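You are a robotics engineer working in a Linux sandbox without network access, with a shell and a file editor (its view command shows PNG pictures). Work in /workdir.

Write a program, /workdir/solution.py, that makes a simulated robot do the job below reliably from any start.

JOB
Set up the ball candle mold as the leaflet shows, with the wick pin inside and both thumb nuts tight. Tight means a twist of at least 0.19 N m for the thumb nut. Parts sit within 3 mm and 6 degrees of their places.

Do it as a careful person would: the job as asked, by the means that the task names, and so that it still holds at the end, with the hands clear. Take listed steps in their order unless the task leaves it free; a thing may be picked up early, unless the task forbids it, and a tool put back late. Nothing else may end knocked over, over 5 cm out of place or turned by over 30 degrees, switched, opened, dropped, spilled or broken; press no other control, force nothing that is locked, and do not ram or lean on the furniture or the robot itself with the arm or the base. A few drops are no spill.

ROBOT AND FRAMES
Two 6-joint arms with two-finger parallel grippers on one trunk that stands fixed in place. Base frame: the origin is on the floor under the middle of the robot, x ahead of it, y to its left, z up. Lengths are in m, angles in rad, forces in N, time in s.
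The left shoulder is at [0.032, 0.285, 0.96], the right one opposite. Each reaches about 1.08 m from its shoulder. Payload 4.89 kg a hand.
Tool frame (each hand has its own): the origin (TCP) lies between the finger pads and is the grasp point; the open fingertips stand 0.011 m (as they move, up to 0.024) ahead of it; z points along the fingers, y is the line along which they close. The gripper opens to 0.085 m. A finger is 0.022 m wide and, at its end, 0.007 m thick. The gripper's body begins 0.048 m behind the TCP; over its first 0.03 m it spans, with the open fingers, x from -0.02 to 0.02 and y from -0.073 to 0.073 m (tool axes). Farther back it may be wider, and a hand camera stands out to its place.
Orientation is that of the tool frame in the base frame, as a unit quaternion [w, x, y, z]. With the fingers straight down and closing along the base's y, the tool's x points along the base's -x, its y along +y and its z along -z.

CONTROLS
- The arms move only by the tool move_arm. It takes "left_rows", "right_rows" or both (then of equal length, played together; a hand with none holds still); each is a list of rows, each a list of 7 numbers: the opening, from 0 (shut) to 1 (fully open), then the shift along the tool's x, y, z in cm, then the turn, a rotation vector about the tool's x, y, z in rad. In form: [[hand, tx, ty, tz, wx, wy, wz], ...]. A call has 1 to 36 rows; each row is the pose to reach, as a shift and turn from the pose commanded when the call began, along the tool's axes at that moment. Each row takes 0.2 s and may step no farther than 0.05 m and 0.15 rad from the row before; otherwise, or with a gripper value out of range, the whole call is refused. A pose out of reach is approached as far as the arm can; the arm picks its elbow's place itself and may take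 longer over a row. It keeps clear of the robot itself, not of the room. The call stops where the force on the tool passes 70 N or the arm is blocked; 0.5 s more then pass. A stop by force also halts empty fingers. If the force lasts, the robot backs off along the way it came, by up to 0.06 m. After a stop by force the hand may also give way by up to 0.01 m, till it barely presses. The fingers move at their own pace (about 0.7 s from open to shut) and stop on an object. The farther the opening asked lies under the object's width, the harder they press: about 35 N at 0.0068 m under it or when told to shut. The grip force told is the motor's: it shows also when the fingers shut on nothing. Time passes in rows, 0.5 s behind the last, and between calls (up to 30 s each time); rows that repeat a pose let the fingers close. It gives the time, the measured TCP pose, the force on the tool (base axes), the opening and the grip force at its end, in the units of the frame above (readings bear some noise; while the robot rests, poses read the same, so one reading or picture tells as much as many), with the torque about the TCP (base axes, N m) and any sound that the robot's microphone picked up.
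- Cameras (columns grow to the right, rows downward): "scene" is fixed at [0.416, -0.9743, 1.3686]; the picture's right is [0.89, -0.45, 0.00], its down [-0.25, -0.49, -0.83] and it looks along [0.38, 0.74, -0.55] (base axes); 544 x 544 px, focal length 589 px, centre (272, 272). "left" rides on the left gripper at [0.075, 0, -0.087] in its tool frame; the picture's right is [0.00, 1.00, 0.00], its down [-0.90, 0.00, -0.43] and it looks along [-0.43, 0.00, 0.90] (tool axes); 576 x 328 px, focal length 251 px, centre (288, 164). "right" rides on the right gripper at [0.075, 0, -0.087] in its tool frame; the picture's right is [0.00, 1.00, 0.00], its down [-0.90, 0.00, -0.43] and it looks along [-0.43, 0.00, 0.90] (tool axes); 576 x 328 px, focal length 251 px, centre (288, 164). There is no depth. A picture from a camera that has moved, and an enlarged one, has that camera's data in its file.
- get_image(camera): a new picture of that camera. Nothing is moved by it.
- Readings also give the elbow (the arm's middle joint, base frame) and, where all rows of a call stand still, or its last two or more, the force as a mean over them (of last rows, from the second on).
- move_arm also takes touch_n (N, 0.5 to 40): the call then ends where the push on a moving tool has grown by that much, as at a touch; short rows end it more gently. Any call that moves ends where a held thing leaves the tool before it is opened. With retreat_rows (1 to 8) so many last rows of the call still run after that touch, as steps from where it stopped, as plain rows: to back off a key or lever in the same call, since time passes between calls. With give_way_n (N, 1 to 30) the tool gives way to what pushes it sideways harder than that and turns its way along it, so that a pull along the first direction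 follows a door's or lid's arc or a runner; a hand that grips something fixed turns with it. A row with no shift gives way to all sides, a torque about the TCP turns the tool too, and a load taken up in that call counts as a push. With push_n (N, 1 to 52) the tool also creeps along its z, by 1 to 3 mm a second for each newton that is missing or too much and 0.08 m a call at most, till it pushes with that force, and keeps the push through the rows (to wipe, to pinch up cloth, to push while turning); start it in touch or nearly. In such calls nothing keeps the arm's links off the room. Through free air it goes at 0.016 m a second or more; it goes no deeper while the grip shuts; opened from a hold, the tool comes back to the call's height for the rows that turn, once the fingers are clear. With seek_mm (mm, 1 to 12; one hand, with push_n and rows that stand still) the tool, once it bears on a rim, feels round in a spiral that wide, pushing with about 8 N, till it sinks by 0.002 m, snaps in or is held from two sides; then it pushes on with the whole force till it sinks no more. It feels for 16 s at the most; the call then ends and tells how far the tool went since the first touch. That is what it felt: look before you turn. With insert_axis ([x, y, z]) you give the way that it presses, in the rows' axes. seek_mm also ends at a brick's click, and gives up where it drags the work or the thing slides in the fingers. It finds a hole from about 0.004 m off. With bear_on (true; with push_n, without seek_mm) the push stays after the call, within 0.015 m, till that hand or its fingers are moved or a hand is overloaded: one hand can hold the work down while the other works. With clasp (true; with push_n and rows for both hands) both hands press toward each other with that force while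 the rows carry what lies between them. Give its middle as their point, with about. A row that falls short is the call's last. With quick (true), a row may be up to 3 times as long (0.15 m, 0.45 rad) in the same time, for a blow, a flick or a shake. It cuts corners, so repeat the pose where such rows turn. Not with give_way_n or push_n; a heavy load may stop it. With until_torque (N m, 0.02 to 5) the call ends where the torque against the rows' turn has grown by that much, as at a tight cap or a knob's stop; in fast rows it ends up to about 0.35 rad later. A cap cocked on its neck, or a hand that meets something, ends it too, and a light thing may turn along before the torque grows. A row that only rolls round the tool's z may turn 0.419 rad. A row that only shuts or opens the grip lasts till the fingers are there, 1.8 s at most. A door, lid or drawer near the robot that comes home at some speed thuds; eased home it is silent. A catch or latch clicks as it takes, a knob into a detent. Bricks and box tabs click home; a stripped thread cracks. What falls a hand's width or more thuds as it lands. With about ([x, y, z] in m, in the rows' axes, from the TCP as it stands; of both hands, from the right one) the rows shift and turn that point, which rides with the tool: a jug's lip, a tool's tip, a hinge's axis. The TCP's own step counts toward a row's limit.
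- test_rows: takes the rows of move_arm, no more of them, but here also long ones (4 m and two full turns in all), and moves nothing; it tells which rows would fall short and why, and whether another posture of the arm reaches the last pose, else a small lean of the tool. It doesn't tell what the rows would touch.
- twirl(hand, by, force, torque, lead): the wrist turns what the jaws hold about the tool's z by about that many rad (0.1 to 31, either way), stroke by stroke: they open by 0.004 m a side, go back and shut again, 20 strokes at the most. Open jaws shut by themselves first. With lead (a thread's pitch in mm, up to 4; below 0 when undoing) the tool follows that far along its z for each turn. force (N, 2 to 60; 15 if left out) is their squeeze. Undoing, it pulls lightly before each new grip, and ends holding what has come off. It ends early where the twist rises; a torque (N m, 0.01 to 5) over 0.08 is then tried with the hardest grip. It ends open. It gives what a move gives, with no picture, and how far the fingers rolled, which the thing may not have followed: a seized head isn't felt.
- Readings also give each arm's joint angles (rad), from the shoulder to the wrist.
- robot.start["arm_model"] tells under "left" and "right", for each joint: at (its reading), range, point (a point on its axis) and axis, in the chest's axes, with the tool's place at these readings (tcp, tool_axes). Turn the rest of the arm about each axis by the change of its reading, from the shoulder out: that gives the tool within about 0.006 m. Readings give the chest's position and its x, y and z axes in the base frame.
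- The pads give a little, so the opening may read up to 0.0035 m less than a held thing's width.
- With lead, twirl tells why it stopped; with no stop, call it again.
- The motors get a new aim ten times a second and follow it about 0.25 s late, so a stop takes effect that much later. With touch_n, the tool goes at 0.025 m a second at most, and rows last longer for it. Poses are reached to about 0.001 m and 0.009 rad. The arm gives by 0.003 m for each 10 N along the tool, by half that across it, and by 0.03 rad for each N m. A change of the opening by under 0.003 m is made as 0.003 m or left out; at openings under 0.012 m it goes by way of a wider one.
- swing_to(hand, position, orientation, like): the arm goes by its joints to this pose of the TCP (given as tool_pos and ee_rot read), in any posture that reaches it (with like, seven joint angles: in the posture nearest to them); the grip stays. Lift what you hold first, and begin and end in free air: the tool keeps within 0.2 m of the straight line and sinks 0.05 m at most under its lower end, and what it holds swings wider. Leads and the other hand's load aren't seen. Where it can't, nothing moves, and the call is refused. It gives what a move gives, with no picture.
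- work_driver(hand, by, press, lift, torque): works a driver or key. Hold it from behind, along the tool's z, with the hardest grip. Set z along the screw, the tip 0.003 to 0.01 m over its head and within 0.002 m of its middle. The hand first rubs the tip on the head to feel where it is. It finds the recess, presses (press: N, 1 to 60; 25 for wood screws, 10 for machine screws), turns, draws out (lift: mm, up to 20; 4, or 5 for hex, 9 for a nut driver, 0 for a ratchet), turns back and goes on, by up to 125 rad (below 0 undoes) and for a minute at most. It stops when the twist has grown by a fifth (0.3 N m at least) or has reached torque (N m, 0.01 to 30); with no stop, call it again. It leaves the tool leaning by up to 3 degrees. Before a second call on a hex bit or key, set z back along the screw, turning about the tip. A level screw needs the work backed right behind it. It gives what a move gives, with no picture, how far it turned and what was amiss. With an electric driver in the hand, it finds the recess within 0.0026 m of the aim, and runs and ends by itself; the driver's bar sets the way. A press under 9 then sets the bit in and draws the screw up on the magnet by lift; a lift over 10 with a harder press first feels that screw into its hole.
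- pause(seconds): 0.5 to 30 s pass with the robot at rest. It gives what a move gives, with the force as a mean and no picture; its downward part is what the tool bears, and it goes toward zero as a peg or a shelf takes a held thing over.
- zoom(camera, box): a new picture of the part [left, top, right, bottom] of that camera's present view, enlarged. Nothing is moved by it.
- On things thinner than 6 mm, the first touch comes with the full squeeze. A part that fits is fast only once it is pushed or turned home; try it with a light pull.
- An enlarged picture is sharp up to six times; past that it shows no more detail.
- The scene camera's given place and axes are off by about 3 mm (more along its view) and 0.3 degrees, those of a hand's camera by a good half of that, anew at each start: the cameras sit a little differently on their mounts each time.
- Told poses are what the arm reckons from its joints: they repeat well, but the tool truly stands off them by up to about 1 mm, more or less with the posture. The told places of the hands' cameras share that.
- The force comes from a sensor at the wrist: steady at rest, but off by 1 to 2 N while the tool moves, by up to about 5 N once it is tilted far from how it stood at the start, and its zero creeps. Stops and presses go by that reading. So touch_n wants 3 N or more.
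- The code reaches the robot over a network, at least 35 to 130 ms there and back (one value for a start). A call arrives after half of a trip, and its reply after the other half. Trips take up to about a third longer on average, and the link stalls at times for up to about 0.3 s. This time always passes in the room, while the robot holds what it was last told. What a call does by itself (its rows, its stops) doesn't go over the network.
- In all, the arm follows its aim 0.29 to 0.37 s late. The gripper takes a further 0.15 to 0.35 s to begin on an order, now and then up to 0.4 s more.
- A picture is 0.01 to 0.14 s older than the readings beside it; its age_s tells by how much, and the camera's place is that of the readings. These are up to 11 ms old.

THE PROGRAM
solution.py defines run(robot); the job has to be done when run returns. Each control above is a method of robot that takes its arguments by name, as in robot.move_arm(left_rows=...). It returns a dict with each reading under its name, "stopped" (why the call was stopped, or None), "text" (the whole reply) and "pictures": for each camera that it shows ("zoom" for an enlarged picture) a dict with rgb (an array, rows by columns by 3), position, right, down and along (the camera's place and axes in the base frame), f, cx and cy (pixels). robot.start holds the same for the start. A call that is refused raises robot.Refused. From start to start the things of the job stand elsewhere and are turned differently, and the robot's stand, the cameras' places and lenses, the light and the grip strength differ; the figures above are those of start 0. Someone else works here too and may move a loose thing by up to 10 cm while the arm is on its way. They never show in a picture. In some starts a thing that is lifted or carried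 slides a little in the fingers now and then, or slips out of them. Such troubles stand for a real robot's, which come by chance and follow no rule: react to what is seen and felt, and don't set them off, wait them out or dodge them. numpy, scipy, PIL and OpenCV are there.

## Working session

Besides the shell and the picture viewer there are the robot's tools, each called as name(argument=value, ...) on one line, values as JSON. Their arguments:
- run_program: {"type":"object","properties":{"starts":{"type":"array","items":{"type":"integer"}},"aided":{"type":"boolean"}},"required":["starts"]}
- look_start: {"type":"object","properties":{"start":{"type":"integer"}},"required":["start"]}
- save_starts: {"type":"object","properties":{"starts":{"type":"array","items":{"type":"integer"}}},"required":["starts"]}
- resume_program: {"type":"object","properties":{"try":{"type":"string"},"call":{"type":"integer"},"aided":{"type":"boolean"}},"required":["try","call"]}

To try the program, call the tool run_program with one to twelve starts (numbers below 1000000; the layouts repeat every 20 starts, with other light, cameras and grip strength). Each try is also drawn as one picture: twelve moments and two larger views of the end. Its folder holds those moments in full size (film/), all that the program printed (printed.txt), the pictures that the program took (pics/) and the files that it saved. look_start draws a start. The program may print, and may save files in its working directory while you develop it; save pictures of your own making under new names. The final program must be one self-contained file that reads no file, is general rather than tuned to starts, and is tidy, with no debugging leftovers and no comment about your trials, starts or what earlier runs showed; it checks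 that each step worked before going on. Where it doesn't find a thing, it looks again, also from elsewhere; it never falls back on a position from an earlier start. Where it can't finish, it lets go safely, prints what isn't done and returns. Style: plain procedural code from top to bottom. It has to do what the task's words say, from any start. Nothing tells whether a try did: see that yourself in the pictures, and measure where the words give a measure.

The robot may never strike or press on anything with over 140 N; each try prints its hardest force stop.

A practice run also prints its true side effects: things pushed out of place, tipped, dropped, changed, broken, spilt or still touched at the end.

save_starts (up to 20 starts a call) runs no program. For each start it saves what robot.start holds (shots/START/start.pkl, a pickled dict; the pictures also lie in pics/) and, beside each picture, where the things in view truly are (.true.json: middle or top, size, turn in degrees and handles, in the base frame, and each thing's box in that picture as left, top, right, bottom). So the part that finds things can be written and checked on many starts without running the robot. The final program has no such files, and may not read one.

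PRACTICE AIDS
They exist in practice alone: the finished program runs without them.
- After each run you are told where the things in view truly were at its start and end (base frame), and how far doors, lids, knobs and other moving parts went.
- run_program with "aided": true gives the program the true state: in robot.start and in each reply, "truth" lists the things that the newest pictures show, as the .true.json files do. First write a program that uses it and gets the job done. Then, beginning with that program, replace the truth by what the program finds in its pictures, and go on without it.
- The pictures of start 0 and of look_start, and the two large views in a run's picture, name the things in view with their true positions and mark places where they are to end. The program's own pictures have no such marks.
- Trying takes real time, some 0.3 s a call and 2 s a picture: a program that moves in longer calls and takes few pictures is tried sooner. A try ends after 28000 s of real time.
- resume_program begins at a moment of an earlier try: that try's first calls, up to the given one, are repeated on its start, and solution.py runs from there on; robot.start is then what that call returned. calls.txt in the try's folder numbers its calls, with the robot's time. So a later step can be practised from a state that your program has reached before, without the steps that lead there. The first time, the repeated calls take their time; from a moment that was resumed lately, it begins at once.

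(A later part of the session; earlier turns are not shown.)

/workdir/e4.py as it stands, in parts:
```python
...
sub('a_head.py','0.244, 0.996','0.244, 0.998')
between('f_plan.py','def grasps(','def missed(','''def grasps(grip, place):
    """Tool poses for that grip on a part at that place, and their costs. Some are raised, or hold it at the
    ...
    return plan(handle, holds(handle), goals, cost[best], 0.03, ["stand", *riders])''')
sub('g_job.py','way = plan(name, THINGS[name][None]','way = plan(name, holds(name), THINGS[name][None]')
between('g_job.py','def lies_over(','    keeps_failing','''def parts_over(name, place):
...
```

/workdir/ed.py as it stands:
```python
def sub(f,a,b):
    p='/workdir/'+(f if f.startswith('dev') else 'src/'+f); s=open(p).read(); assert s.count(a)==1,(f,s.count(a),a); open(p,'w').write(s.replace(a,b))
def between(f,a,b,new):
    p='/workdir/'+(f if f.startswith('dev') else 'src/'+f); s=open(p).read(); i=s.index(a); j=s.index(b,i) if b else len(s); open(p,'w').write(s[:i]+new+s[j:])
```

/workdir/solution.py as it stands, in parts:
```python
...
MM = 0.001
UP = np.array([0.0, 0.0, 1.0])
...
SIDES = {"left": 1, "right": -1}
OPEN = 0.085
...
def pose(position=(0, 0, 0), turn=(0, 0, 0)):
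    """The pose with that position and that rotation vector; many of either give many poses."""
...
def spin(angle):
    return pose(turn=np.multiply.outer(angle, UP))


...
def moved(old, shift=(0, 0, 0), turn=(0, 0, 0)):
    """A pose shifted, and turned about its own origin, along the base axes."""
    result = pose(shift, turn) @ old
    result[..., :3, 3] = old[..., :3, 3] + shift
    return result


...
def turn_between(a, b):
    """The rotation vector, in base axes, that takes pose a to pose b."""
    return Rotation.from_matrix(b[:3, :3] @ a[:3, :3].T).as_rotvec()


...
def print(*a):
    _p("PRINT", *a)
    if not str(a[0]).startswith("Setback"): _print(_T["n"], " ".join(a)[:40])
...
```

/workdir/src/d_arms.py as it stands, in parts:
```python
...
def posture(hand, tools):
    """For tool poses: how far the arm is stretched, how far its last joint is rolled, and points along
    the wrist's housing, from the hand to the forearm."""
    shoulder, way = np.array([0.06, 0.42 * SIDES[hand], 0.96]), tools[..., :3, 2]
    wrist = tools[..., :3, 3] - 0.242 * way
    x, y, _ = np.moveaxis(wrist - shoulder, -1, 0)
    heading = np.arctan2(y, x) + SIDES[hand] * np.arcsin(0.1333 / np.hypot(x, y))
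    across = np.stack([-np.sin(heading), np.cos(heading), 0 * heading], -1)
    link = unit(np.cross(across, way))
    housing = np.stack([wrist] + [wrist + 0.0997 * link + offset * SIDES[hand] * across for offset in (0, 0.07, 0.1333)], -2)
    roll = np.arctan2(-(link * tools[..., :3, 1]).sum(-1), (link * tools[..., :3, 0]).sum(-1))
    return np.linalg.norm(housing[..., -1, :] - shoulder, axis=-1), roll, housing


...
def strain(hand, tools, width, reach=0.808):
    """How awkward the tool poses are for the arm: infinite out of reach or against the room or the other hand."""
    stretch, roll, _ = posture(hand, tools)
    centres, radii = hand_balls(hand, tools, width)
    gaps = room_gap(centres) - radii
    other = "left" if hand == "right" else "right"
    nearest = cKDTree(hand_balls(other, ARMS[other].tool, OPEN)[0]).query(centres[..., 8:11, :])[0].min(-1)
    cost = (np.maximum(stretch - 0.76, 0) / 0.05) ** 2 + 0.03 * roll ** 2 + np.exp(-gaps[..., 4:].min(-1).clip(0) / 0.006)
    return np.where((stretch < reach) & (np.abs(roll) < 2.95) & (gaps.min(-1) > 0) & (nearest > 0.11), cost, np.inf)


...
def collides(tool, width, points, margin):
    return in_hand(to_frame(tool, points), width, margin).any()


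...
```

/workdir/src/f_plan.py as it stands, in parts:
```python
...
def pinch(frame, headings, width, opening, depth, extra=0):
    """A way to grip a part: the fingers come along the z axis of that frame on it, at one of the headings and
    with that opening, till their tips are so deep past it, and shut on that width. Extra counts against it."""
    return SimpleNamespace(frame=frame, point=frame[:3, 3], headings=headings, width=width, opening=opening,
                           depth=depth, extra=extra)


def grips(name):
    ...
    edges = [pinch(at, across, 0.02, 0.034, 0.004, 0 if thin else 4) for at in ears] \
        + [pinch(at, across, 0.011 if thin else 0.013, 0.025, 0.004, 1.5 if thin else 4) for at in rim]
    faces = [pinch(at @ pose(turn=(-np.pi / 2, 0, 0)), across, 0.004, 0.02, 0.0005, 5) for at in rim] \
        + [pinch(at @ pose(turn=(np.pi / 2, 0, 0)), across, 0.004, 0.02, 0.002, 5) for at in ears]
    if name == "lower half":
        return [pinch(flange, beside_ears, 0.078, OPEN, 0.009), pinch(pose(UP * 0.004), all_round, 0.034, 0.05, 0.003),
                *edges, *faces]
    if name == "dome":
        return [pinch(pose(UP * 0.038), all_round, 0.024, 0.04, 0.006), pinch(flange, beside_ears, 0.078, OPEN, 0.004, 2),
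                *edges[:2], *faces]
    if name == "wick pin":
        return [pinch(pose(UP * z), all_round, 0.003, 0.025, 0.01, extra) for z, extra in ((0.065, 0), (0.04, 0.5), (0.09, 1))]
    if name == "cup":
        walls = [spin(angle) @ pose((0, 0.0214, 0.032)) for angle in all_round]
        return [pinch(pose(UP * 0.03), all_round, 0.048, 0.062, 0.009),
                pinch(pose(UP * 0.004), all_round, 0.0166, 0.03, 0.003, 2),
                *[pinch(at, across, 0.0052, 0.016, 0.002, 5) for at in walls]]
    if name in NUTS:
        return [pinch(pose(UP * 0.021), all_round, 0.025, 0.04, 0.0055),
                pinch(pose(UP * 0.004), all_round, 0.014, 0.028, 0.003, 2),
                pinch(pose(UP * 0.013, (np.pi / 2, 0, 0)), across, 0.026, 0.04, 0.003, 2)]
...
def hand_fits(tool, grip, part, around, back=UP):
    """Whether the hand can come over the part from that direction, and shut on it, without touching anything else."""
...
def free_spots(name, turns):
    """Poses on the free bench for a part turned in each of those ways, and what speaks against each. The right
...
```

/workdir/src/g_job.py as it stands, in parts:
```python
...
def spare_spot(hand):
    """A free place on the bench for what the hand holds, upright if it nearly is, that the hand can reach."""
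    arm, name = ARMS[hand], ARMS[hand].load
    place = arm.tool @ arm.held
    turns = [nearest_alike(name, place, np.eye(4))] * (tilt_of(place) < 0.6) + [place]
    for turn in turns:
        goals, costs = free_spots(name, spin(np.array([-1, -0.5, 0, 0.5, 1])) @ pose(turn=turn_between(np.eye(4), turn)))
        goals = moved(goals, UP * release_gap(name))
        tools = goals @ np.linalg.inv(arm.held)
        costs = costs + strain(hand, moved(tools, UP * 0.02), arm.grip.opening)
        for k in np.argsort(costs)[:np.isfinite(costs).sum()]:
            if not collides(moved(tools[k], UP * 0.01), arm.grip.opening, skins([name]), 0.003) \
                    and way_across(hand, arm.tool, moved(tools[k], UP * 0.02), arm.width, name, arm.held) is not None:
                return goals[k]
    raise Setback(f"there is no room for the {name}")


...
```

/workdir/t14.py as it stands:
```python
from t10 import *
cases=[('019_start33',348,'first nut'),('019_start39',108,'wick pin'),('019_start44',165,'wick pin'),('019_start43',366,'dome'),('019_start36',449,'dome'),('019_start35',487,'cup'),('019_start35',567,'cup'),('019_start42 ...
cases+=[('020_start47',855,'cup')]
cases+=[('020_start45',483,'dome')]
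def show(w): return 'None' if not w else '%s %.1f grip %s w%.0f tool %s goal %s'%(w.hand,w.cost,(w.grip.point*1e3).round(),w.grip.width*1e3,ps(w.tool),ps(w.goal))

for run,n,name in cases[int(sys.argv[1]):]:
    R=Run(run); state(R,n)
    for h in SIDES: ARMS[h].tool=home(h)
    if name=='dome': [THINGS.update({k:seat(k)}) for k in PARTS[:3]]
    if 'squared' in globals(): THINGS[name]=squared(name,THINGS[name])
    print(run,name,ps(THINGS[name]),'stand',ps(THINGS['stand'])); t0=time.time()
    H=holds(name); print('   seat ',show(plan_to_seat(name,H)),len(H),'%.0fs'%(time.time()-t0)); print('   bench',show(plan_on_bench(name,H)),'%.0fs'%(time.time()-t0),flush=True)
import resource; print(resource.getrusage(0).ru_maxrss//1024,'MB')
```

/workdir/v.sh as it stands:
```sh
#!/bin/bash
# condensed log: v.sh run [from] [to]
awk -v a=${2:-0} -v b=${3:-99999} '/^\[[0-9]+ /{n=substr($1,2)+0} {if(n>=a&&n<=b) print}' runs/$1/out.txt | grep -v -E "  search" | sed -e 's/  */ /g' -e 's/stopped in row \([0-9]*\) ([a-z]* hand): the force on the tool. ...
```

View /workdir/runs/023_start70/film.png

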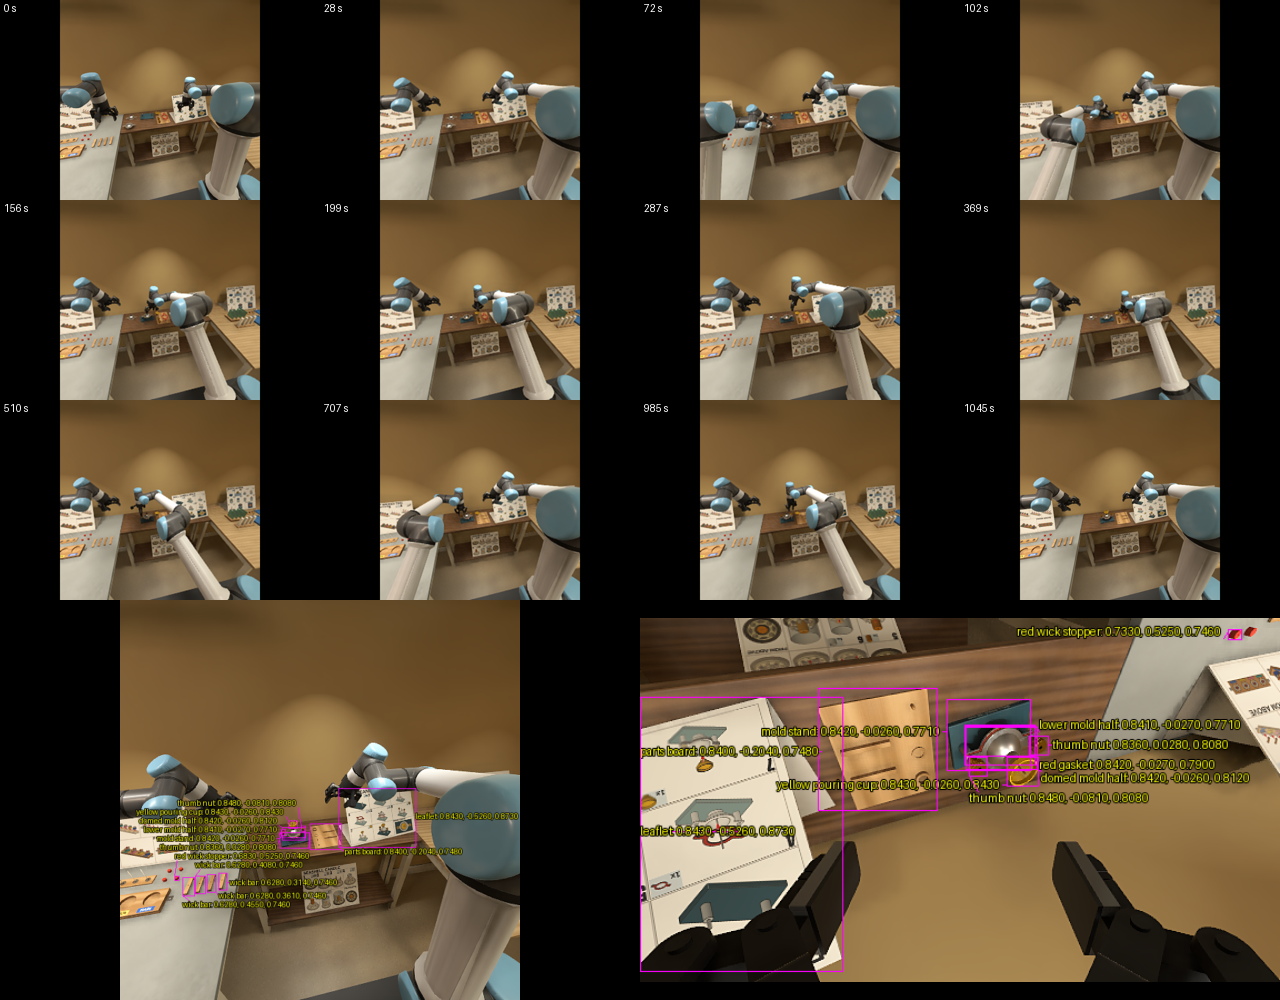

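```bash
cd /workdir; python - <<'E'
from ed import *
sub('d_arms.py','''    housing = np.stack([wrist] + [wrist + 0.0997 * link + offset * SIDES[hand] * across for offset in (0, 0.07, 0.1333)], -2)
''','''    knuckle = wrist + 0.0997 * link
    housing = np.stack([wrist] + [knuckle + offset * SIDES[hand] * across for offset in (0, 0.07, 0.1333)], -2)
''')
sub('d_arms.py','''    cost = (np.maximum(stretch - 0.76, 0) / 0.05) ** 2 + 0.03 * roll ** 2 + np.exp(-gaps[..., 4:].min(-1).clip(0) / 0.006)
''','''    cramped = np.exp(-gaps[..., 4:].min(-1).clip(0) / 0.006)
    cost = (np.maximum(stretch - 0.76, 0) / 0.05) ** 2 + 0.03 * roll ** 2 + cramped
''')
sub('f_plan.py','''        return [pinch(pose(UP * 0.038), all_round, 0.024, 0.04, 0.006), pinch(flange, beside_ears, 0.078, OPEN, 0.004, 2),
                *edges[:2], *faces]''','''        return [pinch(pose(UP * 0.038), all_round, 0.024, 0.04, 0.006),
                pinch(flange, beside_ears, 0.078, OPEN, 0.004, 2), *edges[:2], *faces]''')
sub('f_plan.py','''        return [pinch(pose(UP * z), all_round, 0.003, 0.025, 0.01, extra) for z, extra in ((0.065, 0), (0.04, 0.5), (0.09, 1))]''','''        return [pinch(pose(UP * z), all_round, 0.003, 0.025, 0.01, extra)
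                for z, extra in ((0.065, 0), (0.04, 0.5), (0.09, 1))]''')
sub('f_plan.py','''        if hand_fits(tool, SimpleNamespace(width=0, opening=0), points, around) \\
                and not any(collides(moved(tool, UP * 1.5 * MM + share * shift), 0, around, MM) for share in (0.3, 0.6, 1)) \\
''','''        stroke = moved(tool, UP * 1.5 * MM) + np.multiply.outer([0.3, 0.6, 1], pose(shift) - np.eye(4))
        if hand_fits(tool, SimpleNamespace(width=0, opening=0), points, around) \\
                and not any(collides(step, 0, around, MM) for step in stroke) \\
''')
sub('f_plan.py','''        stroke = moved(tool, UP * 1.5 * MM) + np.multiply.outer([0.3, 0.6, 1], pose(shift) - np.eye(4))
''','''        stroke = moved(tool, UP * 1.5 * MM + np.outer([0.3, 0.6, 1], shift))
''')
sub('g_job.py','''    for turn in turns:
        goals, costs = free_spots(name, spin(np.array([-1, -0.5, 0, 0.5, 1])) @ pose(turn=turn_between(np.eye(4), turn)))
''','''    for turn in turns:
        goals, costs = free_spots(name, spin(np.linspace(-1, 1, 5)) @ pose(turn=turn_between(np.eye(4), turn)))
''')
E
python build.py final; awk 'length>120{print FILENAME":"FNR": "length}' solution.py; python - <<'E'
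import ast,re
s=open('/workdir/solution.py').read(); t=ast.parse(s)
names=[n.name for n in t.body if isinstance(n,(ast.FunctionDef,ast.ClassDef))]+[x.id for n in t.body if isinstance(n,ast.Assign) for tg in n.targets for x in ast.walk(tg) if isinstance(x,ast.Name)]
print('unused globals',[n for n in names if len(re.findall(r'\b'+n+r'\b',s))<2])
for f in t.body:
    if isinstance(f,ast.FunctionDef):
        st={x.id for x in ast.walk(f) if isinstance(x,ast.Name) and isinstance(x.ctx,ast.Store)}|{a.arg for a in f.args.args}
        ld={x.id for x in ast.walk(f) if isinstance(x,ast.Name) and isinstance(x.ctx,ast.Load)}
        u=st-ld-{'_'}
        if u: print(f.name,'unused',u)
        import builtins
        und=ld-st-set(names)-set(dir(builtins))-{'np','cv2','ndimage','cKDTree','Rotation','SimpleNamespace','itertools'}-{a.arg for x in ast.walk(f) if isinstance(x,(ast.Lambda,ast.FunctionDef)) for a in x.args.args}-{x.name for x in ast.walk(f) if isinstance(x,(ast.FunctionDef,ast.ExceptHandler))}
        if und: print(f.name,'undefined',und)
print('no doc',[f.name for f in t.body if isinstance(f,ast.FunctionDef) and not ast.get_docstring(f)])
print(len(names))
E
timeout 300 python t14.py 0 2>&1 | tail -12 | cut -c1-200; python build.py inject.py
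```

```text
1620 lines
unused globals []
follow undefined {'options'}
no doc ['spin', 'to_base', 'to_frame', 'unit', 'tilt_of', 'arc', 'oblong', 'level', 'ring', 'make_shapes', 'project', 'visible', 'edge_strength', 'collides', 'set_fingers', 'at_home', 'go_home', 'camera_of', 'region_corners', 'look_from_home', 'others_than', 'best_of', 'move_with_stand', 'update_stand', 'grips', 'plan_to_seat', 'release', 'make_sure_of', 'run']
157
   seat  None 286 0s
   bench None 1s
019_start42 second nut (765.5 114.5 740.7 y-80 t0.0) stand (829.8 -17.6 740.0 y85 t0.0)
   seat  None 24252 1s
   bench left 1.2 grip [ 0.  0. 21.] w25 tool (765.5 114.5 780.1 y175 t180.0) goal (740.0 -10.0 740.0 y-65 t0.0) 2s
020_start47 cup (957.5 -194.6 746.1 y-175 t58.9) stand (834.4 -30.4 740.0 y80 t0.0)
   seat  None 200 0s
   bench right 8.1 grip [ 0.  0. 30.] w48 tool (972.4 -183.7 775.0 y-178 t141.7) goal (767.4 85.2 747.1 y-100 t58.9) 2s
020_start45 dome (825.3 -28.9 793.0 y-88 t2.5) stand (825.1 -29.0 740.0 y92 t0.0)
   seat  right 0.0 grip [ 0.  0. 38.] w24 tool (825.7 -29.7 848.8 y-148 t174.8) goal (825.1 -29.0 791.0 y-88 t0.0) 30716 1s
   bench left 1.9 grip [ 0.  0. 38.] w24 tool (825.6 -27.4 848.8 y152 t174.2) goal (770.0 110.0 740.0 y-118 t0.0) 2s
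177 MB
1750 lines
```

run_program(starts=[80,81,82,83,84,85,86,87,88,89], aided=true)

```text
start 80: the program ran to its end; ended at 550 s after 392 calls; force stops 0; side effects: none; picture: runs/024_start80/film.png
truly, at the start (base frame, m): mold stand middle [0.839, -0.018, 0.771], turned -83.0 degrees; lower mold half middle [0.77, 0.153, 0.757], turned -82.0 degrees; wick pin middle [0.874, -0.172, 0.799], turned -90.0 degrees; red gasket middle [0.866, -0.25, 0.755], turned 0.0 degrees; domed mold half middle [0.89, 0.155, 0.761], turned -91.0 degrees; yellow pouring cup middle [0.926, -0.172, 0.762], turned -90.0 degrees; thumb nut middle [0.833, -0.172, 0.758], turned -90.0 degrees; thumb nut middle [0.791, -0.171, 0.758], turned -90.0 degrees; wick bar middle [0.628, 0.314, 0.746], turned 0.0 degrees; wick bar middle [0.628, 0.361, 0.746], turned 0.0 degrees; wick bar middle [0.628, 0.408, 0.746], turned 0.0 degrees
truly, at the end (base frame, m): mold stand middle [0.838, -0.018, 0.771], turned -83.0 degrees; lower mold half middle [0.838, -0.018, 0.771], turned -83.0 degrees; wick pin middle [0.837, -0.018, 0.811], turned -49.0 degrees; red gasket middle [0.837, -0.018, 0.79], turned 97.0 degrees; domed mold half middle [0.838, -0.018, 0.812], turned -83.0 degrees; yellow pouring cup middle [0.838, -0.018, 0.843], turned -83.0 degrees; thumb nut middle [0.845, -0.072, 0.814], turned 159.0 degrees; thumb nut middle [0.831, 0.037, 0.814], turned 135.0 degrees; wick bar middle [0.628, 0.314, 0.746], turned 0.0 degrees; wick bar middle [0.628, 0.361, 0.746], turned 0.0 degrees; parts board middle [0.866, -0.22, 0.748], turned -90.0 degrees; wick bar middle [0.628, 0.408, 0.746], turned 0.0 degrees; wick bar middle [0.628, 0.455, 0.746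], turned 0.0 degrees; leaflet middle [0.869, -0.527, 0.873], turned -94.0 degrees; red wick stopper middle [0.683, 0.525, 0.746], turned -90.0 degrees; red wick stopper middle [0.733, 0.525, 0.746], turned -90.0 degrees
392 The mold is set up.
real 875s 262MB

start 81: the program ran to its end; ended at 1237 s after 692 calls; force stops 0; side effects: none; picture: runs/024_start81/film.png
truly, at the start (base frame, m): mold stand middle [0.813, -0.027, 0.771], turned -77.0 degrees; lower mold half middle [0.765, 0.141, 0.757], turned -89.0 degrees; wick pin middle [0.865, -0.154, 0.799], turned -89.0 degrees; red gasket middle [0.858, -0.232, 0.755], turned 1.0 degrees; domed mold half middle [0.919, 0.146, 0.761], turned -75.0 degrees; yellow pouring cup middle [0.917, -0.153, 0.762], turned -89.0 degrees; thumb nut middle [0.824, -0.154, 0.758], turned -89.0 degrees; thumb nut middle [0.782, -0.155, 0.758], turned -89.0 degrees; wick bar middle [0.628, 0.314, 0.746], turned 0.0 degrees; wick bar middle [0.628, 0.361, 0.746], turned 0.0 degrees; wick bar middle [0.628, 0.408, 0.746], turned 0.0 degrees; wick bar middle [0.628, 0.455, 0.746], turned 0.0 degrees; leaflet middle [0.84, -0.516, 0.873], turned -91.0 degrees; parts board middle [0.857, -0.202, 0.748], turned -89.0 degrees; red wick stopper middle [0.683, 0.525, 0.746], turned -90.0 degrees; red wick stopper middle [0.733, 0.525, 0.746], turned -90.0 degrees
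truly, at the end (base frame, m): mold stand middle [0.812, -0.023, 0.771], turned -73.0 degrees; lower mold half middle [0.811, -0.024, 0.771], turned -73.0 degrees; wick pin middle [0.811, -0.025, 0.811], turned -133.0 degrees; red gasket middle [0.811, -0.023, 0.79], turned -73.0 degrees; domed mold half middle [0.812, -0.023, 0.812], turned 107.0 degrees; yellow pouring cup middle [0.811, -0.024, 0.843], turned 98.0 degrees; thumb nut middle [0.828, -0.076, 0.814], turned 49.0 degrees; thumb nut middle [0.795, 0.029, 0.814], turned -177.0 degrees; wick bar middle [0.628, 0.314, 0.746], turned 0.0 degrees; wick bar middle [0.628, 0.361, 0.746], turned 0.0 degrees; parts board middle [0.857, -0.203, 0.748], turned -89.0 degrees; wick bar middle [0.628, 0.408, 0.746], turned 0.0 degrees; wick bar middle [0.628, 0.455, 0.746], turned 0.0 degrees; leaflet middle [0.84, -0.516, 0.873], turned -91.0 degrees; red wick stopper middle [0.683, 0.525, 0.746], turned -90.0 degrees; red wick stopper middle [0.733, 0.525, 0.746], turned -90.0 degrees
692 The mold is set up.
real 1940s 301MB

start 82: the program ran to its end; ended at 1302 s after 676 calls; force stops 0; side effects: mold funnel on the floor; picture: runs/024_start82/film.png
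truly, at the start (base frame, m): mold stand middle [0.852, -0.015, 0.771], turned -97.0 degrees; lower mold half middle [0.784, 0.157, 0.757], turned -86.0 degrees; wick pin middle [0.885, -0.157, 0.799], turned -90.0 degrees; red gasket middle [0.877, -0.235, 0.755], turned 0.0 degrees; domed mold half middle [0.911, 0.159, 0.761], turned -100.0 degrees; yellow pouring cup middle [0.937, -0.157, 0.762], turned -90.0 degrees; thumb nut middle [0.844, -0.157, 0.758], turned -90.0 degrees; thumb nut middle [0.802, -0.157, 0.758], turned -90.0 degrees; wick bar middle [0.628, 0.314, 0.746], turned 0.0 degrees; wick bar middle [0.628, 0.361, 0.746], turned 0.0 degrees; leaflet middle [0.844, -0.516, 0.873], turned -89.0 degrees; wick bar middle [0.628, 0.408, 0.746], turned 0.0 degrees; parts board middle [0.877, -0.206, 0.748], turned -90.0 degrees; wick bar middle [0.628, 0.455, 0.746], turned 0.0 degrees
truly, at the end (base frame, m): mold stand middle [0.838, -0.02, 0.771], turned -90.0 degrees; lower mold half middle [0.837, -0.021, 0.771], turned -90.0 degrees; wick pin middle [0.838, -0.022, 0.811], turned -83.0 degrees; red gasket middle [0.839, -0.02, 0.79], turned 89.0 degrees; domed mold half middle [0.839, -0.02, 0.812], turned -90.0 degrees; thumb nut middle [0.838, -0.075, 0.814], turned -130.0 degrees; thumb nut middle [0.838, 0.035, 0.814], turned -179.0 degrees; wick bar middle [0.628, 0.314, 0.746], turned 0.0 degrees; wick bar middle [0.628, 0.361, 0.746], turned 0.0 degrees; wick bar middle [0.628, 0.408, 0.746], turned 0.0 degrees; parts board middle [0.877, -0.206, 0.748], turned -90.0 degrees; wick bar middle [0.628, 0.455, 0.746], turned 0.0 degrees; leaflet middle [0.844, -0.516, 0.873], turned -89.0 degrees; red wick stopper middle [0.683, 0.525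, 0.746], turned -90.0 degrees; red wick stopper middle [0.733, 0.525, 0.746], turned -90.0 degrees
676 Not done: placing the cup
real 1849s 308MB

start 83: the program ran to its end; ended at 699 s after 439 calls; force stops 0; side effects: none; picture: runs/024_start83/film.png
truly, at the start (base frame, m): mold stand middle [0.817, -0.045, 0.771], turned -92.0 degrees; lower mold half middle [0.787, 0.133, 0.757], turned -102.0 degrees; wick pin middle [0.821, -0.174, 0.799], turned -89.0 degrees; red gasket middle [0.814, -0.252, 0.755], turned 1.0 degrees; domed mold half middle [0.939, 0.136, 0.761], turned -90.0 degrees; yellow pouring cup middle [0.873, -0.173, 0.762], turned -89.0 degrees; thumb nut middle [0.78, -0.174, 0.758], turned -89.0 degrees; thumb nut middle [0.738, -0.175, 0.758], turned -89.0 degrees; wick bar middle [0.628, 0.314, 0.746], turned 0.0 degrees; wick bar middle [0.628, 0.361, 0.746], turned 0.0 degrees; wick bar middle [0.628, 0.408, 0.746], turned 0.0 degrees; wick bar middle [0.628, 0.455, 0.746], turned 0.0 degrees; leaflet middle [0.876, -0.529, 0.873], turned -90.0 degrees; parts board middle [0.814, -0.222, 0.748], turned -89.0 degrees; red wick stopper middle [0.683, 0.525, 0.746], turned -90.0 degrees; red wick stopper middle [0.733, 0.525, 0.746], turned -90.0 degrees
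truly, at the end (base frame, m): mold stand middle [0.817, -0.045, 0.771], turned -92.0 degrees; lower mold half middle [0.816, -0.045, 0.771], turned -92.0 degrees; wick pin middle [0.816, -0.045, 0.811], turned -55.0 degrees; red gasket middle [0.817, -0.045, 0.79], turned 88.0 degrees; domed mold half middle [0.817, -0.045, 0.812], turned -92.0 degrees; yellow pouring cup middle [0.817, -0.045, 0.843], turned -92.0 degrees; thumb nut middle [0.815, -0.1, 0.814], turned -165.0 degrees; thumb nut middle [0.819, 0.01, 0.814], turned -176.0 degrees; wick bar middle [0.628, 0.314, 0.746], turned 0.0 degrees; parts board middle [0.814, -0.223, 0.748], turned -89.0 degrees; wick bar middle [0.628, 0.361, 0.746], turned 0.0 degrees; wick bar middle [0.628, 0.408, 0.746], turned 0.0 degrees; wick bar middle [0.628, 0.455, 0.746], turned 0.0 degrees; leaflet middle [0.876, -0.529, 0.873], turned -90.0 degrees; red wick stopper middle [0.683, 0.525, 0.746], turned -90.0 degrees; red wick stopper middle [0.733, 0.525, 0.746], turned -90.0 degrees
439 The mold is set up.
real 1076s 278MB

start 84: the program ran to its end; ended at 1877 s after 965 calls; force stops 0; side effects: none; picture: runs/024_start84/film.png
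truly, at the start (base frame, m): mold stand middle [0.874, -0.036, 0.771], turned -74.0 degrees; lower mold half middle [0.784, 0.161, 0.757], turned -84.0 degrees; wick pin middle [0.86, -0.165, 0.799], turned -90.0 degrees; red gasket middle [0.852, -0.243, 0.755], turned 0.0 degrees; domed mold half middle [0.889, 0.15, 0.761], turned -89.0 degrees; yellow pouring cup middle [0.912, -0.165, 0.762], turned -90.0 degrees; thumb nut middle [0.819, -0.165, 0.758], turned -90.0 degrees; thumb nut middle [0.777, -0.165, 0.758], turned -90.0 degrees; wick bar middle [0.628, 0.314, 0.746], turned 0.0 degrees; wick bar middle [0.628, 0.361, 0.746], turned 0.0 degrees; wick bar middle [0.628, 0.408, 0.746], turned 0.0 degrees; wick bar middle [0.628, 0.455, 0.746], turned 0.0 degrees; parts board middle [0.852, -0.213, 0.748], turned -90.0 degrees; leaflet middle [0.852, -0.525, 0.873], turned -85.0 degrees; red wick stopper middle [0.683, 0.525, 0.746], turned -90.0 degrees; red wick stopper middle [0.733, 0.525, 0.746], turned -90.0 degrees
truly, at the end (base frame, m): mold stand middle [0.866, -0.034, 0.771], turned -70.0 degrees; lower mold half middle [0.865, -0.034, 0.771], turned -70.0 degrees; wick pin middle [0.865, -0.033, 0.811], turned -173.0 degrees; red gasket middle [0.866, -0.034, 0.79], turned 111.0 degrees; domed mold half middle [0.867, -0.033, 0.812], turned -69.0 degrees; yellow pouring cup middle [0.972, -0.037, 0.755], turned 110.0 degrees; thumb nut middle [0.885, -0.086, 0.814], turned 174.0 degrees; thumb nut middle [0.847, 0.018, 0.814], turned 151.0 degrees; wick bar middle [0.628, 0.314, 0.746], turned 0.0 degrees; wick bar middle [0.628, 0.361, 0.746], turned 0.0 degrees; parts board middle [0.852, -0.213, 0.748], turned -90.0 degrees; wick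 bar middle [0.628, 0.408, 0.746], turned 0.0 degrees; wick bar middle [0.628, 0.455, 0.746], turned 0.0 degrees; leaflet middle [0.852, -0.525, 0.873], turned -85.0 degrees; red wick stopper middle [0.683, 0.525, 0.746], turned -90.0 degrees; red wick stopper middle [0.733, 0.525, 0.746], turned -90.0 degrees
965 Not done: placing the cup
real 2477s 297MB

start 85: the program ran to its end; ended at 878 s after 529 calls; force stops 0; side effects: none; picture: runs/024_start85/film.png
truly, at the start (base frame, m): mold stand middle [0.826, -0.029, 0.771], turned -89.0 degrees; lower mold half middle [0.786, 0.157, 0.757], turned -84.0 degrees; wick pin middle [0.852, -0.153, 0.799], turned -86.0 degrees; red gasket middle [0.849, -0.232, 0.755], turned 4.0 degrees; domed mold half middle [0.937, 0.112, 0.761], turned -92.0 degrees; yellow pouring cup middle [0.904, -0.15, 0.762], turned -86.0 degrees; thumb nut middle [0.811, -0.156, 0.758], turned -86.0 degrees; thumb nut middle [0.769, -0.159, 0.758], turned -86.0 degrees; wick bar middle [0.628, 0.314, 0.746], turned 0.0 degrees; wick bar middle [0.628, 0.361, 0.746], turned 0.0 degrees; wick bar middle [0.628, 0.408, 0.746], turned 0.0 degrees; wick bar middle [0.628, 0.455, 0.746], turned 0.0 degrees; parts board middle [0.847, -0.202, 0.748], turned -86.0 degrees; leaflet middle [0.851, -0.524, 0.873], turned -84.0 degrees
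truly, at the end (base frame, m): mold stand middle [0.826, -0.029, 0.771], turned -89.0 degrees; lower mold half middle [0.826, -0.029, 0.771], turned -89.0 degrees; wick pin middle [0.826, -0.029, 0.811], turned 99.0 degrees; red gasket middle [0.827, -0.029, 0.79], turned -89.0 degrees; domed mold half middle [0.826, -0.028, 0.812], turned -89.0 degrees; yellow pouring cup middle [0.826, -0.029, 0.843], turned -155.0 degrees; thumb nut middle [0.827, -0.084, 0.814], turned -65.0 degrees; thumb nut middle [0.825, 0.026, 0.814], turned -40.0 degrees; wick bar middle [0.628, 0.314, 0.746], turned 0.0 degrees; wick bar middle [0.628, 0.361, 0.746], turned 0.0 degrees; parts board middle [0.847, -0.202, 0.748], turned -86.0 degrees; wick bar middle [0.628, 0.408, 0.746], turned 0.0 degrees; wick bar middle [0.628, 0.455, 0.746], turned 0.0 degrees; leaflet middle [0.851, -0.524, 0.873], turned -84.0 degrees; red wick stopper middle [0.683, 0.525, 0.746], turned -90.0 degrees; red wick stopper middle [0.733, 0.525, 0.746], turned -90.0 degrees
529 The mold is set up.
real 1378s 299MB

start 86: the program ran to its end; ended at 1117 s after 479 calls; force stops 0; side effects: none; picture: runs/024_start86/film.png
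truly, at the start (base frame, m): mold stand middle [0.805, -0.041, 0.771], turned -87.0 degrees; lower mold half middle [0.783, 0.124, 0.757], turned -100.0 degrees; wick pin middle [0.835, -0.16, 0.799], turned -90.0 degrees; red gasket middle [0.827, -0.238, 0.755], turned 0.0 degrees; domed mold half middle [0.912, 0.148, 0.761], turned -87.0 degrees; yellow pouring cup middle [0.887, -0.16, 0.762], turned -90.0 degrees; thumb nut middle [0.794, -0.16, 0.758], turned -90.0 degrees; thumb nut middle [0.752, -0.159, 0.758], turned -90.0 degrees; wick bar middle [0.628, 0.314, 0.746], turned 0.0 degrees; wick bar middle [0.628, 0.361, 0.746], turned 0.0 degrees; wick bar middle [0.628, 0.408, 0.746], turned 0.0 degrees; wick bar middle [0.628, 0.455, 0.746], turned 0.0 degrees; red wick stopper middle [0.683, 0.525, 0.746], turned -90.0 degrees; red wick stopper middle [0.733, 0.525, 0.746], turned -90.0 degrees; parts board middle [0.827, -0.208, 0.748], turned -90.0 degrees
truly, at the end (base frame, m): mold stand middle [0.808, -0.04, 0.771], turned -85.0 degrees; lower mold half middle [0.807, -0.04, 0.771], turned -85.0 degrees; wick pin middle [0.79, -0.122, 0.744], turned -88.0 degrees; red gasket middle [0.827, -0.238, 0.755], turned 0.0 degrees; domed mold half middle [0.912, 0.148, 0.761], turned -87.0 degrees; yellow pouring cup middle [0.887, -0.16, 0.762], turned -90.0 degrees; thumb nut middle [0.794, -0.16, 0.758], turned -90.0 degrees; thumb nut middle [0.752, -0.159, 0.758], turned -90.0 degrees; wick bar middle [0.628, 0.314, 0.746], turned 0.0 degrees; parts board middle [0.827, -0.208, 0.748], turned -90.0 degrees; wick bar middle [0.628, 0.361, 0.746], turned 0.0 degrees; wick bar middle [0.628, 0.408, 0.746], turned 0.0 degrees; wick bar middle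 [0.628, 0.455, 0.746], turned 0.0 degrees; leaflet middle [0.846, -0.522, 0.873], turned -94.0 degrees; red wick stopper middle [0.683, 0.525, 0.746], turned -90.0 degrees
479 Not done: placing the wick pin, placing 
real 1489s 286MB

start 87: the program ran to its end; ended at 898 s after 574 calls; force stops 0; side effects: none; picture: runs/024_start87/film.png
truly, at the start (base frame, m): mold stand middle [0.89, -0.031, 0.771], turned -118.0 degrees; lower mold half middle [0.777, 0.163, 0.757], turned -93.0 degrees; wick pin middle [0.86, -0.165, 0.799], turned -90.0 degrees; red gasket middle [0.852, -0.243, 0.755], turned 0.0 degrees; domed mold half middle [0.909, 0.151, 0.761], turned -108.0 degrees; yellow pouring cup middle [0.912, -0.165, 0.762], turned -90.0 degrees; thumb nut middle [0.819, -0.165, 0.758], turned -90.0 degrees; thumb nut middle [0.777, -0.165, 0.758], turned -90.0 degrees; wick bar middle [0.628, 0.314, 0.746], turned 0.0 degrees; wick bar middle [0.628, 0.361, 0.746], turned 0.0 degrees; wick bar middle [0.628, 0.408, 0.746], turned 0.0 degrees; parts board middle [0.852, -0.213, 0.748], turned -90.0 degrees; wick bar middle [0.628, 0.455, 0.746], turned 0.0 degrees; leaflet middle [0.862, -0.519, 0.873], turned -92.0 degrees
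truly, at the end (base frame, m): mold stand middle [0.842, -0.041, 0.771], turned -94.0 degrees; lower mold half middle [0.841, -0.04, 0.771], turned -94.0 degrees; wick pin middle [0.841, -0.04, 0.811], turned -79.0 degrees; red gasket middle [0.842, -0.041, 0.79], turned -94.0 degrees; domed mold half middle [0.841, -0.041, 0.812], turned -94.0 degrees; yellow pouring cup middle [0.841, -0.041, 0.843], turned -131.0 degrees; thumb nut middle [0.837, -0.095, 0.814], turned 153.0 degrees; thumb nut middle [0.846, 0.014, 0.814], turned 63.0 degrees; wick bar middle [0.628, 0.314, 0.746], turned 0.0 degrees; wick bar middle [0.628, 0.361, 0.746], turned 0.0 degrees; parts board middle [0.852, -0.214, 0.748], turned -90.0 degrees; wick bar middle [0.628, 0.408, 0.746], turned 0.0 degrees; wick bar middle [0.628, 0.455, 0.746], turned 0.0 degrees; leaflet middle [0.862, -0.519, 0.873], turned -92.0 degrees; red wick stopper middle [0.683, 0.525, 0.746], turned -90.0 degrees; red wick stopper middle [0.733, 0.525, 0.746], turned -90.0 degrees
574 The mold is set up.
real 1359s 292MB

start 88: the program ran to its end; ended at 1228 s after 596 calls; force stops 0; side effects: none; picture: runs/024_start88/film.png
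truly, at the start (base frame, m): mold stand middle [0.849, -0.015, 0.771], turned -83.0 degrees; lower mold half middle [0.763, 0.16, 0.757], turned -91.0 degrees; wick pin middle [0.844, -0.14, 0.799], turned -89.0 degrees; red gasket middle [0.837, -0.218, 0.755], turned 1.0 degrees; domed mold half middle [0.913, 0.158, 0.761], turned -90.0 degrees; yellow pouring cup middle [0.896, -0.14, 0.762], turned -89.0 degrees; thumb nut middle [0.803, -0.141, 0.758], turned -89.0 degrees; thumb nut middle [0.761, -0.141, 0.758], turned -89.0 degrees; wick bar middle [0.628, 0.314, 0.746], turned 0.0 degrees; wick bar middle [0.628, 0.361, 0.746], turned 0.0 degrees; wick bar middle [0.628, 0.408, 0.746], turned 0.0 degrees; wick bar middle [0.628, 0.455, 0.746], turned 0.0 degrees; red wick stopper middle [0.683, 0.525, 0.746], turned -90.0 degrees; red wick stopper middle [0.733, 0.525, 0.746], turned -90.0 degrees; waxed wick middle [0.698, 0.65, 0.781], turned -90.0 degrees; parts board middle [0.837, -0.189, 0.748], turned -89.0 degrees
truly, at the end (base frame, m): mold stand middle [0.837, -0.007, 0.771], turned -80.0 degrees; lower mold half middle [0.836, -0.006, 0.771], turned 100.0 degrees; wick pin middle [0.837, -0.006, 0.811], turned -47.0 degrees; red gasket middle [0.835, -0.111, 0.766], turned 56.0 degrees; domed mold half middle [0.913, 0.158, 0.761], turned -90.0 degrees; yellow pouring cup middle [0.761, -0.08, 0.755], turned 33.0 degrees; thumb nut middle [0.795, -0.144, 0.758], turned -73.0 degrees; thumb nut middle [0.753, -0.145, 0.758], turned -83.0 degrees; wick bar middle [0.628, 0.314, 0.746], turned 0.0 degrees; wick bar middle [0.628, 0.361, 0.746], turned 0.0 degrees; parts board middle [0.83, -0.191, 0.748], turned -88.0 degrees; wick bar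 middle [0.628, 0.408, 0.746], turned 0.0 degrees; wick bar middle [0.628, 0.455, 0.746], turned 0.0 degrees; leaflet middle [0.838, -0.526, 0.873], turned -90.0 degrees; red wick stopper middle [0.683, 0.525, 0.746], turned -90.0 degrees; red wick stopper middle [0.733, 0.525, 0.746], turned -90.0 degrees
596 Not done: placing the gasket, placing th
real 1746s 288MB

start 89: the program ran to its end; ended at 1026 s after 496 calls; force stops 0; side effects: mold pin on the floor; picture: runs/024_start89/film.png
truly, at the start (base frame, m): mold stand middle [0.843, -0.016, 0.771], turned -88.0 degrees; lower mold half middle [0.77, 0.145, 0.757], turned -81.0 degrees; wick pin middle [0.838, -0.148, 0.799], turned -88.0 degrees; red gasket middle [0.833, -0.226, 0.755], turned 2.0 degrees; domed mold half middle [0.933, 0.161, 0.761], turned -92.0 degrees; yellow pouring cup middle [0.89, -0.146, 0.762], turned -88.0 degrees; thumb nut middle [0.797, -0.149, 0.758], turned -88.0 degrees; thumb nut middle [0.755, -0.151, 0.758], turned -88.0 degrees; wick bar middle [0.628, 0.314, 0.746], turned 0.0 degrees; wick bar middle [0.628, 0.361, 0.746], turned 0.0 degrees; wick bar middle [0.628, 0.408, 0.746], turned 0.0 degrees; wick bar middle [0.628, 0.455, 0.746], turned 0.0 degrees; red wick stopper middle [0.683, 0.525, 0.746], turned -90.0 degrees; red wick stopper middle [0.733, 0.525, 0.746], turned -90.0 degrees; parts board middle [0.832, -0.197, 0.748], turned -88.0 degrees; leaflet middle [0.837, -0.52, 0.873], turned -87.0 degrees
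truly, at the end (base frame, m): mold stand middle [0.836, -0.01, 0.771], turned -83.0 degrees; lower mold half middle [0.836, -0.009, 0.771], turned -83.0 degrees; wick pin middle [0.623, -0.086, 0.004], turned -123.0 degrees; red gasket middle [0.833, -0.226, 0.755], turned 2.0 degrees; domed mold half middle [0.933, 0.161, 0.761], turned -92.0 degrees; yellow pouring cup middle [0.89, -0.146, 0.762], turned -88.0 degrees; thumb nut middle [0.797, -0.149, 0.758], turned -88.0 degrees; thumb nut middle [0.755, -0.151, 0.758], turned -88.0 degrees; wick bar middle [0.628, 0.314, 0.746], turned 0.0 degrees; wick bar middle [0.628, 0.361, 0.746], turned 0.0 degrees; parts board middle [0.832, -0.197, 0.748], turned -88.0 degrees; wick bar middle [0.628, 0.408, 0.746], turned 0.0 degrees; wick bar middle [0.628, 0.455, 0.746], turned 0.0 degrees; leaflet middle [0.837, -0.52, 0.873], turned -87.0 degrees; red wick stopper middle [0.683, 0.525, 0.746], turned -90.0 degrees; red wick stopper middle [0.733, 0.525, 0.746], turned -90.0 degrees
496 Not done: placing the wick pin, placing 
real 1355s 288MB
```

```bash
cd /workdir; for s in 86 88; do echo "=== $s"; ./v.sh 024_start$s 85 | grep -E "INJECT|PRINT|PLAN|NUDGE|CLOSER|TOOK|LOST" | cut -c1-170 | head -42; done
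```

```text
=== 86
[102 155] PLAN wick pin right 0.01 [ 0. 0. 65.] tool (835 -159 825.3 y172 t180) end (805 -40 836.6 y-162 t180) 1s
[112 173] TOOK wick pin 0.0033
[114 177] INJECT glide [0.8231, -0.111, 0.8891]
[116 182] PRINT Setback: the wick pin has slipped out of the fingers
[133 217] CLOSER wick pin (826 -123 748.0 y-126 t93) err [-0.2 0.9 1.6] y-0 T93 8s
[133 217] PLAN wick pin None 0s
[133 217] PLAN wick pin None 0s
[133 217] PLAN wick pin None 0s
[133 217] PLAN wick pin None 0s
[133 217] PLAN wick pin left 7.49 [ 0. 0. 90.] tool (736 -117 767.5 y179 t165) end (756 77 774.2 y-166 t163) 0s
[143 241] PRINT Setback: the fingers have not got hold of the wick pin
[158 271] CLOSER wick pin (828 -123 748.0 y104 t92) err [2.3 0.8 1.7] y-0 T93 7s
[158 271] PLAN wick pin None 0s
[158 271] PLAN wick pin None 0s
[158 271] PLAN wick pin None 0s
[158 271] PLAN wick pin None 0s
[158 271] PLAN wick pin left 8.36 [ 0. 0. 90.] tool (737 -117 767.5 y2 t163) end (754 77 774.3 y17 t165) 0s
[165 292] PRINT Setback: the fingers have met something on the way to the wick pin
[179 321] CLOSER wick pin (826 -123 748.0 y128 t93) err [-0.2 0.8 1.6] y0 T93 16s
[179 321] PLAN wick pin None 0s
[179 321] PLAN wick pin None 0s
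[179 321] PLAN wick pin None 0s
[179 321] PLAN wick pin None 0s
[179 321] PLAN wick pin left 9.96 [ 0. 0. 90.] tool (736 -117 767.4 y179 t165) end (756 77 774.2 y-166 t163) 1s
[190 354] PRINT Setback: the fingers have not got hold of the wick pin
[205 383] CLOSER wick pin (826 -123 747.7 y-126 t92) err [0. 0.9 1.3] y0 T93 7s
[205 383] PLAN wick pin None 0s
[205 383] PLAN wick pin None 0s
[205 383] PLAN wick pin None 0s
[205 383] PLAN wick pin None 0s
[205 383] PLAN wick pin left 10.70 [ 0. 0. 90.] tool (737 -117 767.2 y-1 t165) end (756 77 774.2 y14 t163) 1s
[205 383] NUDGE wick pin right (696 -123 768.2 y180 t163) [45. 0. 0.] False 1s
[223 432] CLOSER wick pin (844 -120 747.8 y-126 t93) err [-0.2 0.4 1.3] y0 T93 7s
[223 432] PLAN wick pin None 0s
[223 432] PLAN wick pin None 0s
[223 432] PLAN wick pin None 0s
[223 432] PLAN wick pin None 0s
[223 432] PLAN wick pin None 0s
[223 432] PLAN wick pin None 0s
[223 432] NUDGE wick pin right (717 -127 774.0 y-120 t163) [45. 0. 0.] False 1s
[243 482] CLOSER wick pin (844 -120 747.8 y133 t93) err [0.1 0.7 1. ] y0 T93 17s
[243 482] PLAN wick pin None 0s
=== 88
[85 118] TOOK lower half 0.0778
[106 152] PLAN lower half right 0.17 [ 0. 0. 32.] tool (849 -14 791.5 y-134 t173) end (837 -6 791.5 y-131 t173) 0s
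[116 170] TOOK lower half 0.0778
[125 182] PLAN wick pin right 0.06 [ 0. 0. 65.] tool (842 -139 824.6 y164 t173) end (835 -6 836.5 y-155 t173) 1s
[135 201] TOOK wick pin 0.0032
[140 212] INJECT now [0.8338, -0.0052, 0.85]
[163 236] PLAN gasket right 0.48 [-54. 0. 1.5] tool (781 -218 775.2 y-179 t173) end (847 -62 814.5 y-80 t173) 0s
[173 253] TOOK gasket 0.0202
[175 255] INJECT glide [0.8073, -0.1524, 0.8768]
[177 262] PRINT Setback: the gasket has slipped out of the fingers
[202 294] CLOSER gasket (845 -114 769.9 y41 t24) err [0.5 0.4 0.3] y1 T24 3s
[202 294] PLAN cup right 1.50 [ 0. 0. 30.] tool (894 -139 787.6 y167 t165) end (749 -63 781.9 y-118 t165) 0s
[212 310] TOOK cup 0.0468
[214 314] INJECT glide [0.7475, -0.0619, 0.8432]
[216 324] PRINT Setback: the cup has slipped out of the fingers
[241 361] CLOSER gasket (843 -114 765.2 y40 t12) err [-0.3 1. 0.7] y1 T12 3s
[241 361] PLAN second nut None 8s
[241 361] PLAN second nut None 0s
[241 361] PLAN second nut None 0s
[241 361] NUDGE second nut left (792 -125 799.3 y120 t163) [-21.2 21.2 0. ] True 1s
[264 418] CLOSER gasket (843 -112 764.8 y43 t9) err [0. 1.1 0.3] y-0 T10 3s
[264 418] PLAN second nut None 8s
[264 418] PLAN second nut None 0s
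[264 418] PLAN second nut None 0s
[264 418] NUDGE second nut right (801 -129 798.2 y-150 t163) [-21.2 21.2 0. ] True 1s
[288 472] CLOSER gasket (843 -112 765.0 y43 t9) err [0.2 1.2 0.5] y-0 T10 3s
[288 472] PLAN second nut None 7s
[288 472] PLAN second nut None 0s
[288 472] PLAN second nut None 0s
[288 472] NUDGE second nut right (796 -123 798.3 y-60 t163) [-21.2 -21.2 0. ] True 1s
[314 530] CLOSER gasket (833 -111 765.2 y53 t9) err [-0.5 1. 0.7] y0 T10 3s
[314 530] PLAN gasket right 0.45 [-54. 0. 1.5] tool (803 -154 795.3 y-127 t177) end (847 -61 814.5 y-80 t173) 0s
[314 530] NUDGE gasket right (824 -102 790.4 y180 t180) [ 38.9 -38.9 0. ] False 1s
[336 576] CLOSER gasket (835 -113 765.1 y53 t12) err [-0.6 1.3 0.5] y0 T13 3s
[336 576] PLAN second nut None 8s
[336 576] PLAN second nut None 0s
[336 576] PLAN second nut None 0s
[336 576] NUDGE second nut right (784 -145 798.2 y-150 t163) [-21.2 21.2 0. ] True 1s
[356 627] CLOSER gasket (835 -113 764.9 y53 t12) err [-0.4 1.2 0.4] y0 T13 3s
[356 627] PLAN second nut None 8s
[356 627] PLAN second nut None 0s
[356 627] PLAN second nut None 0s
```

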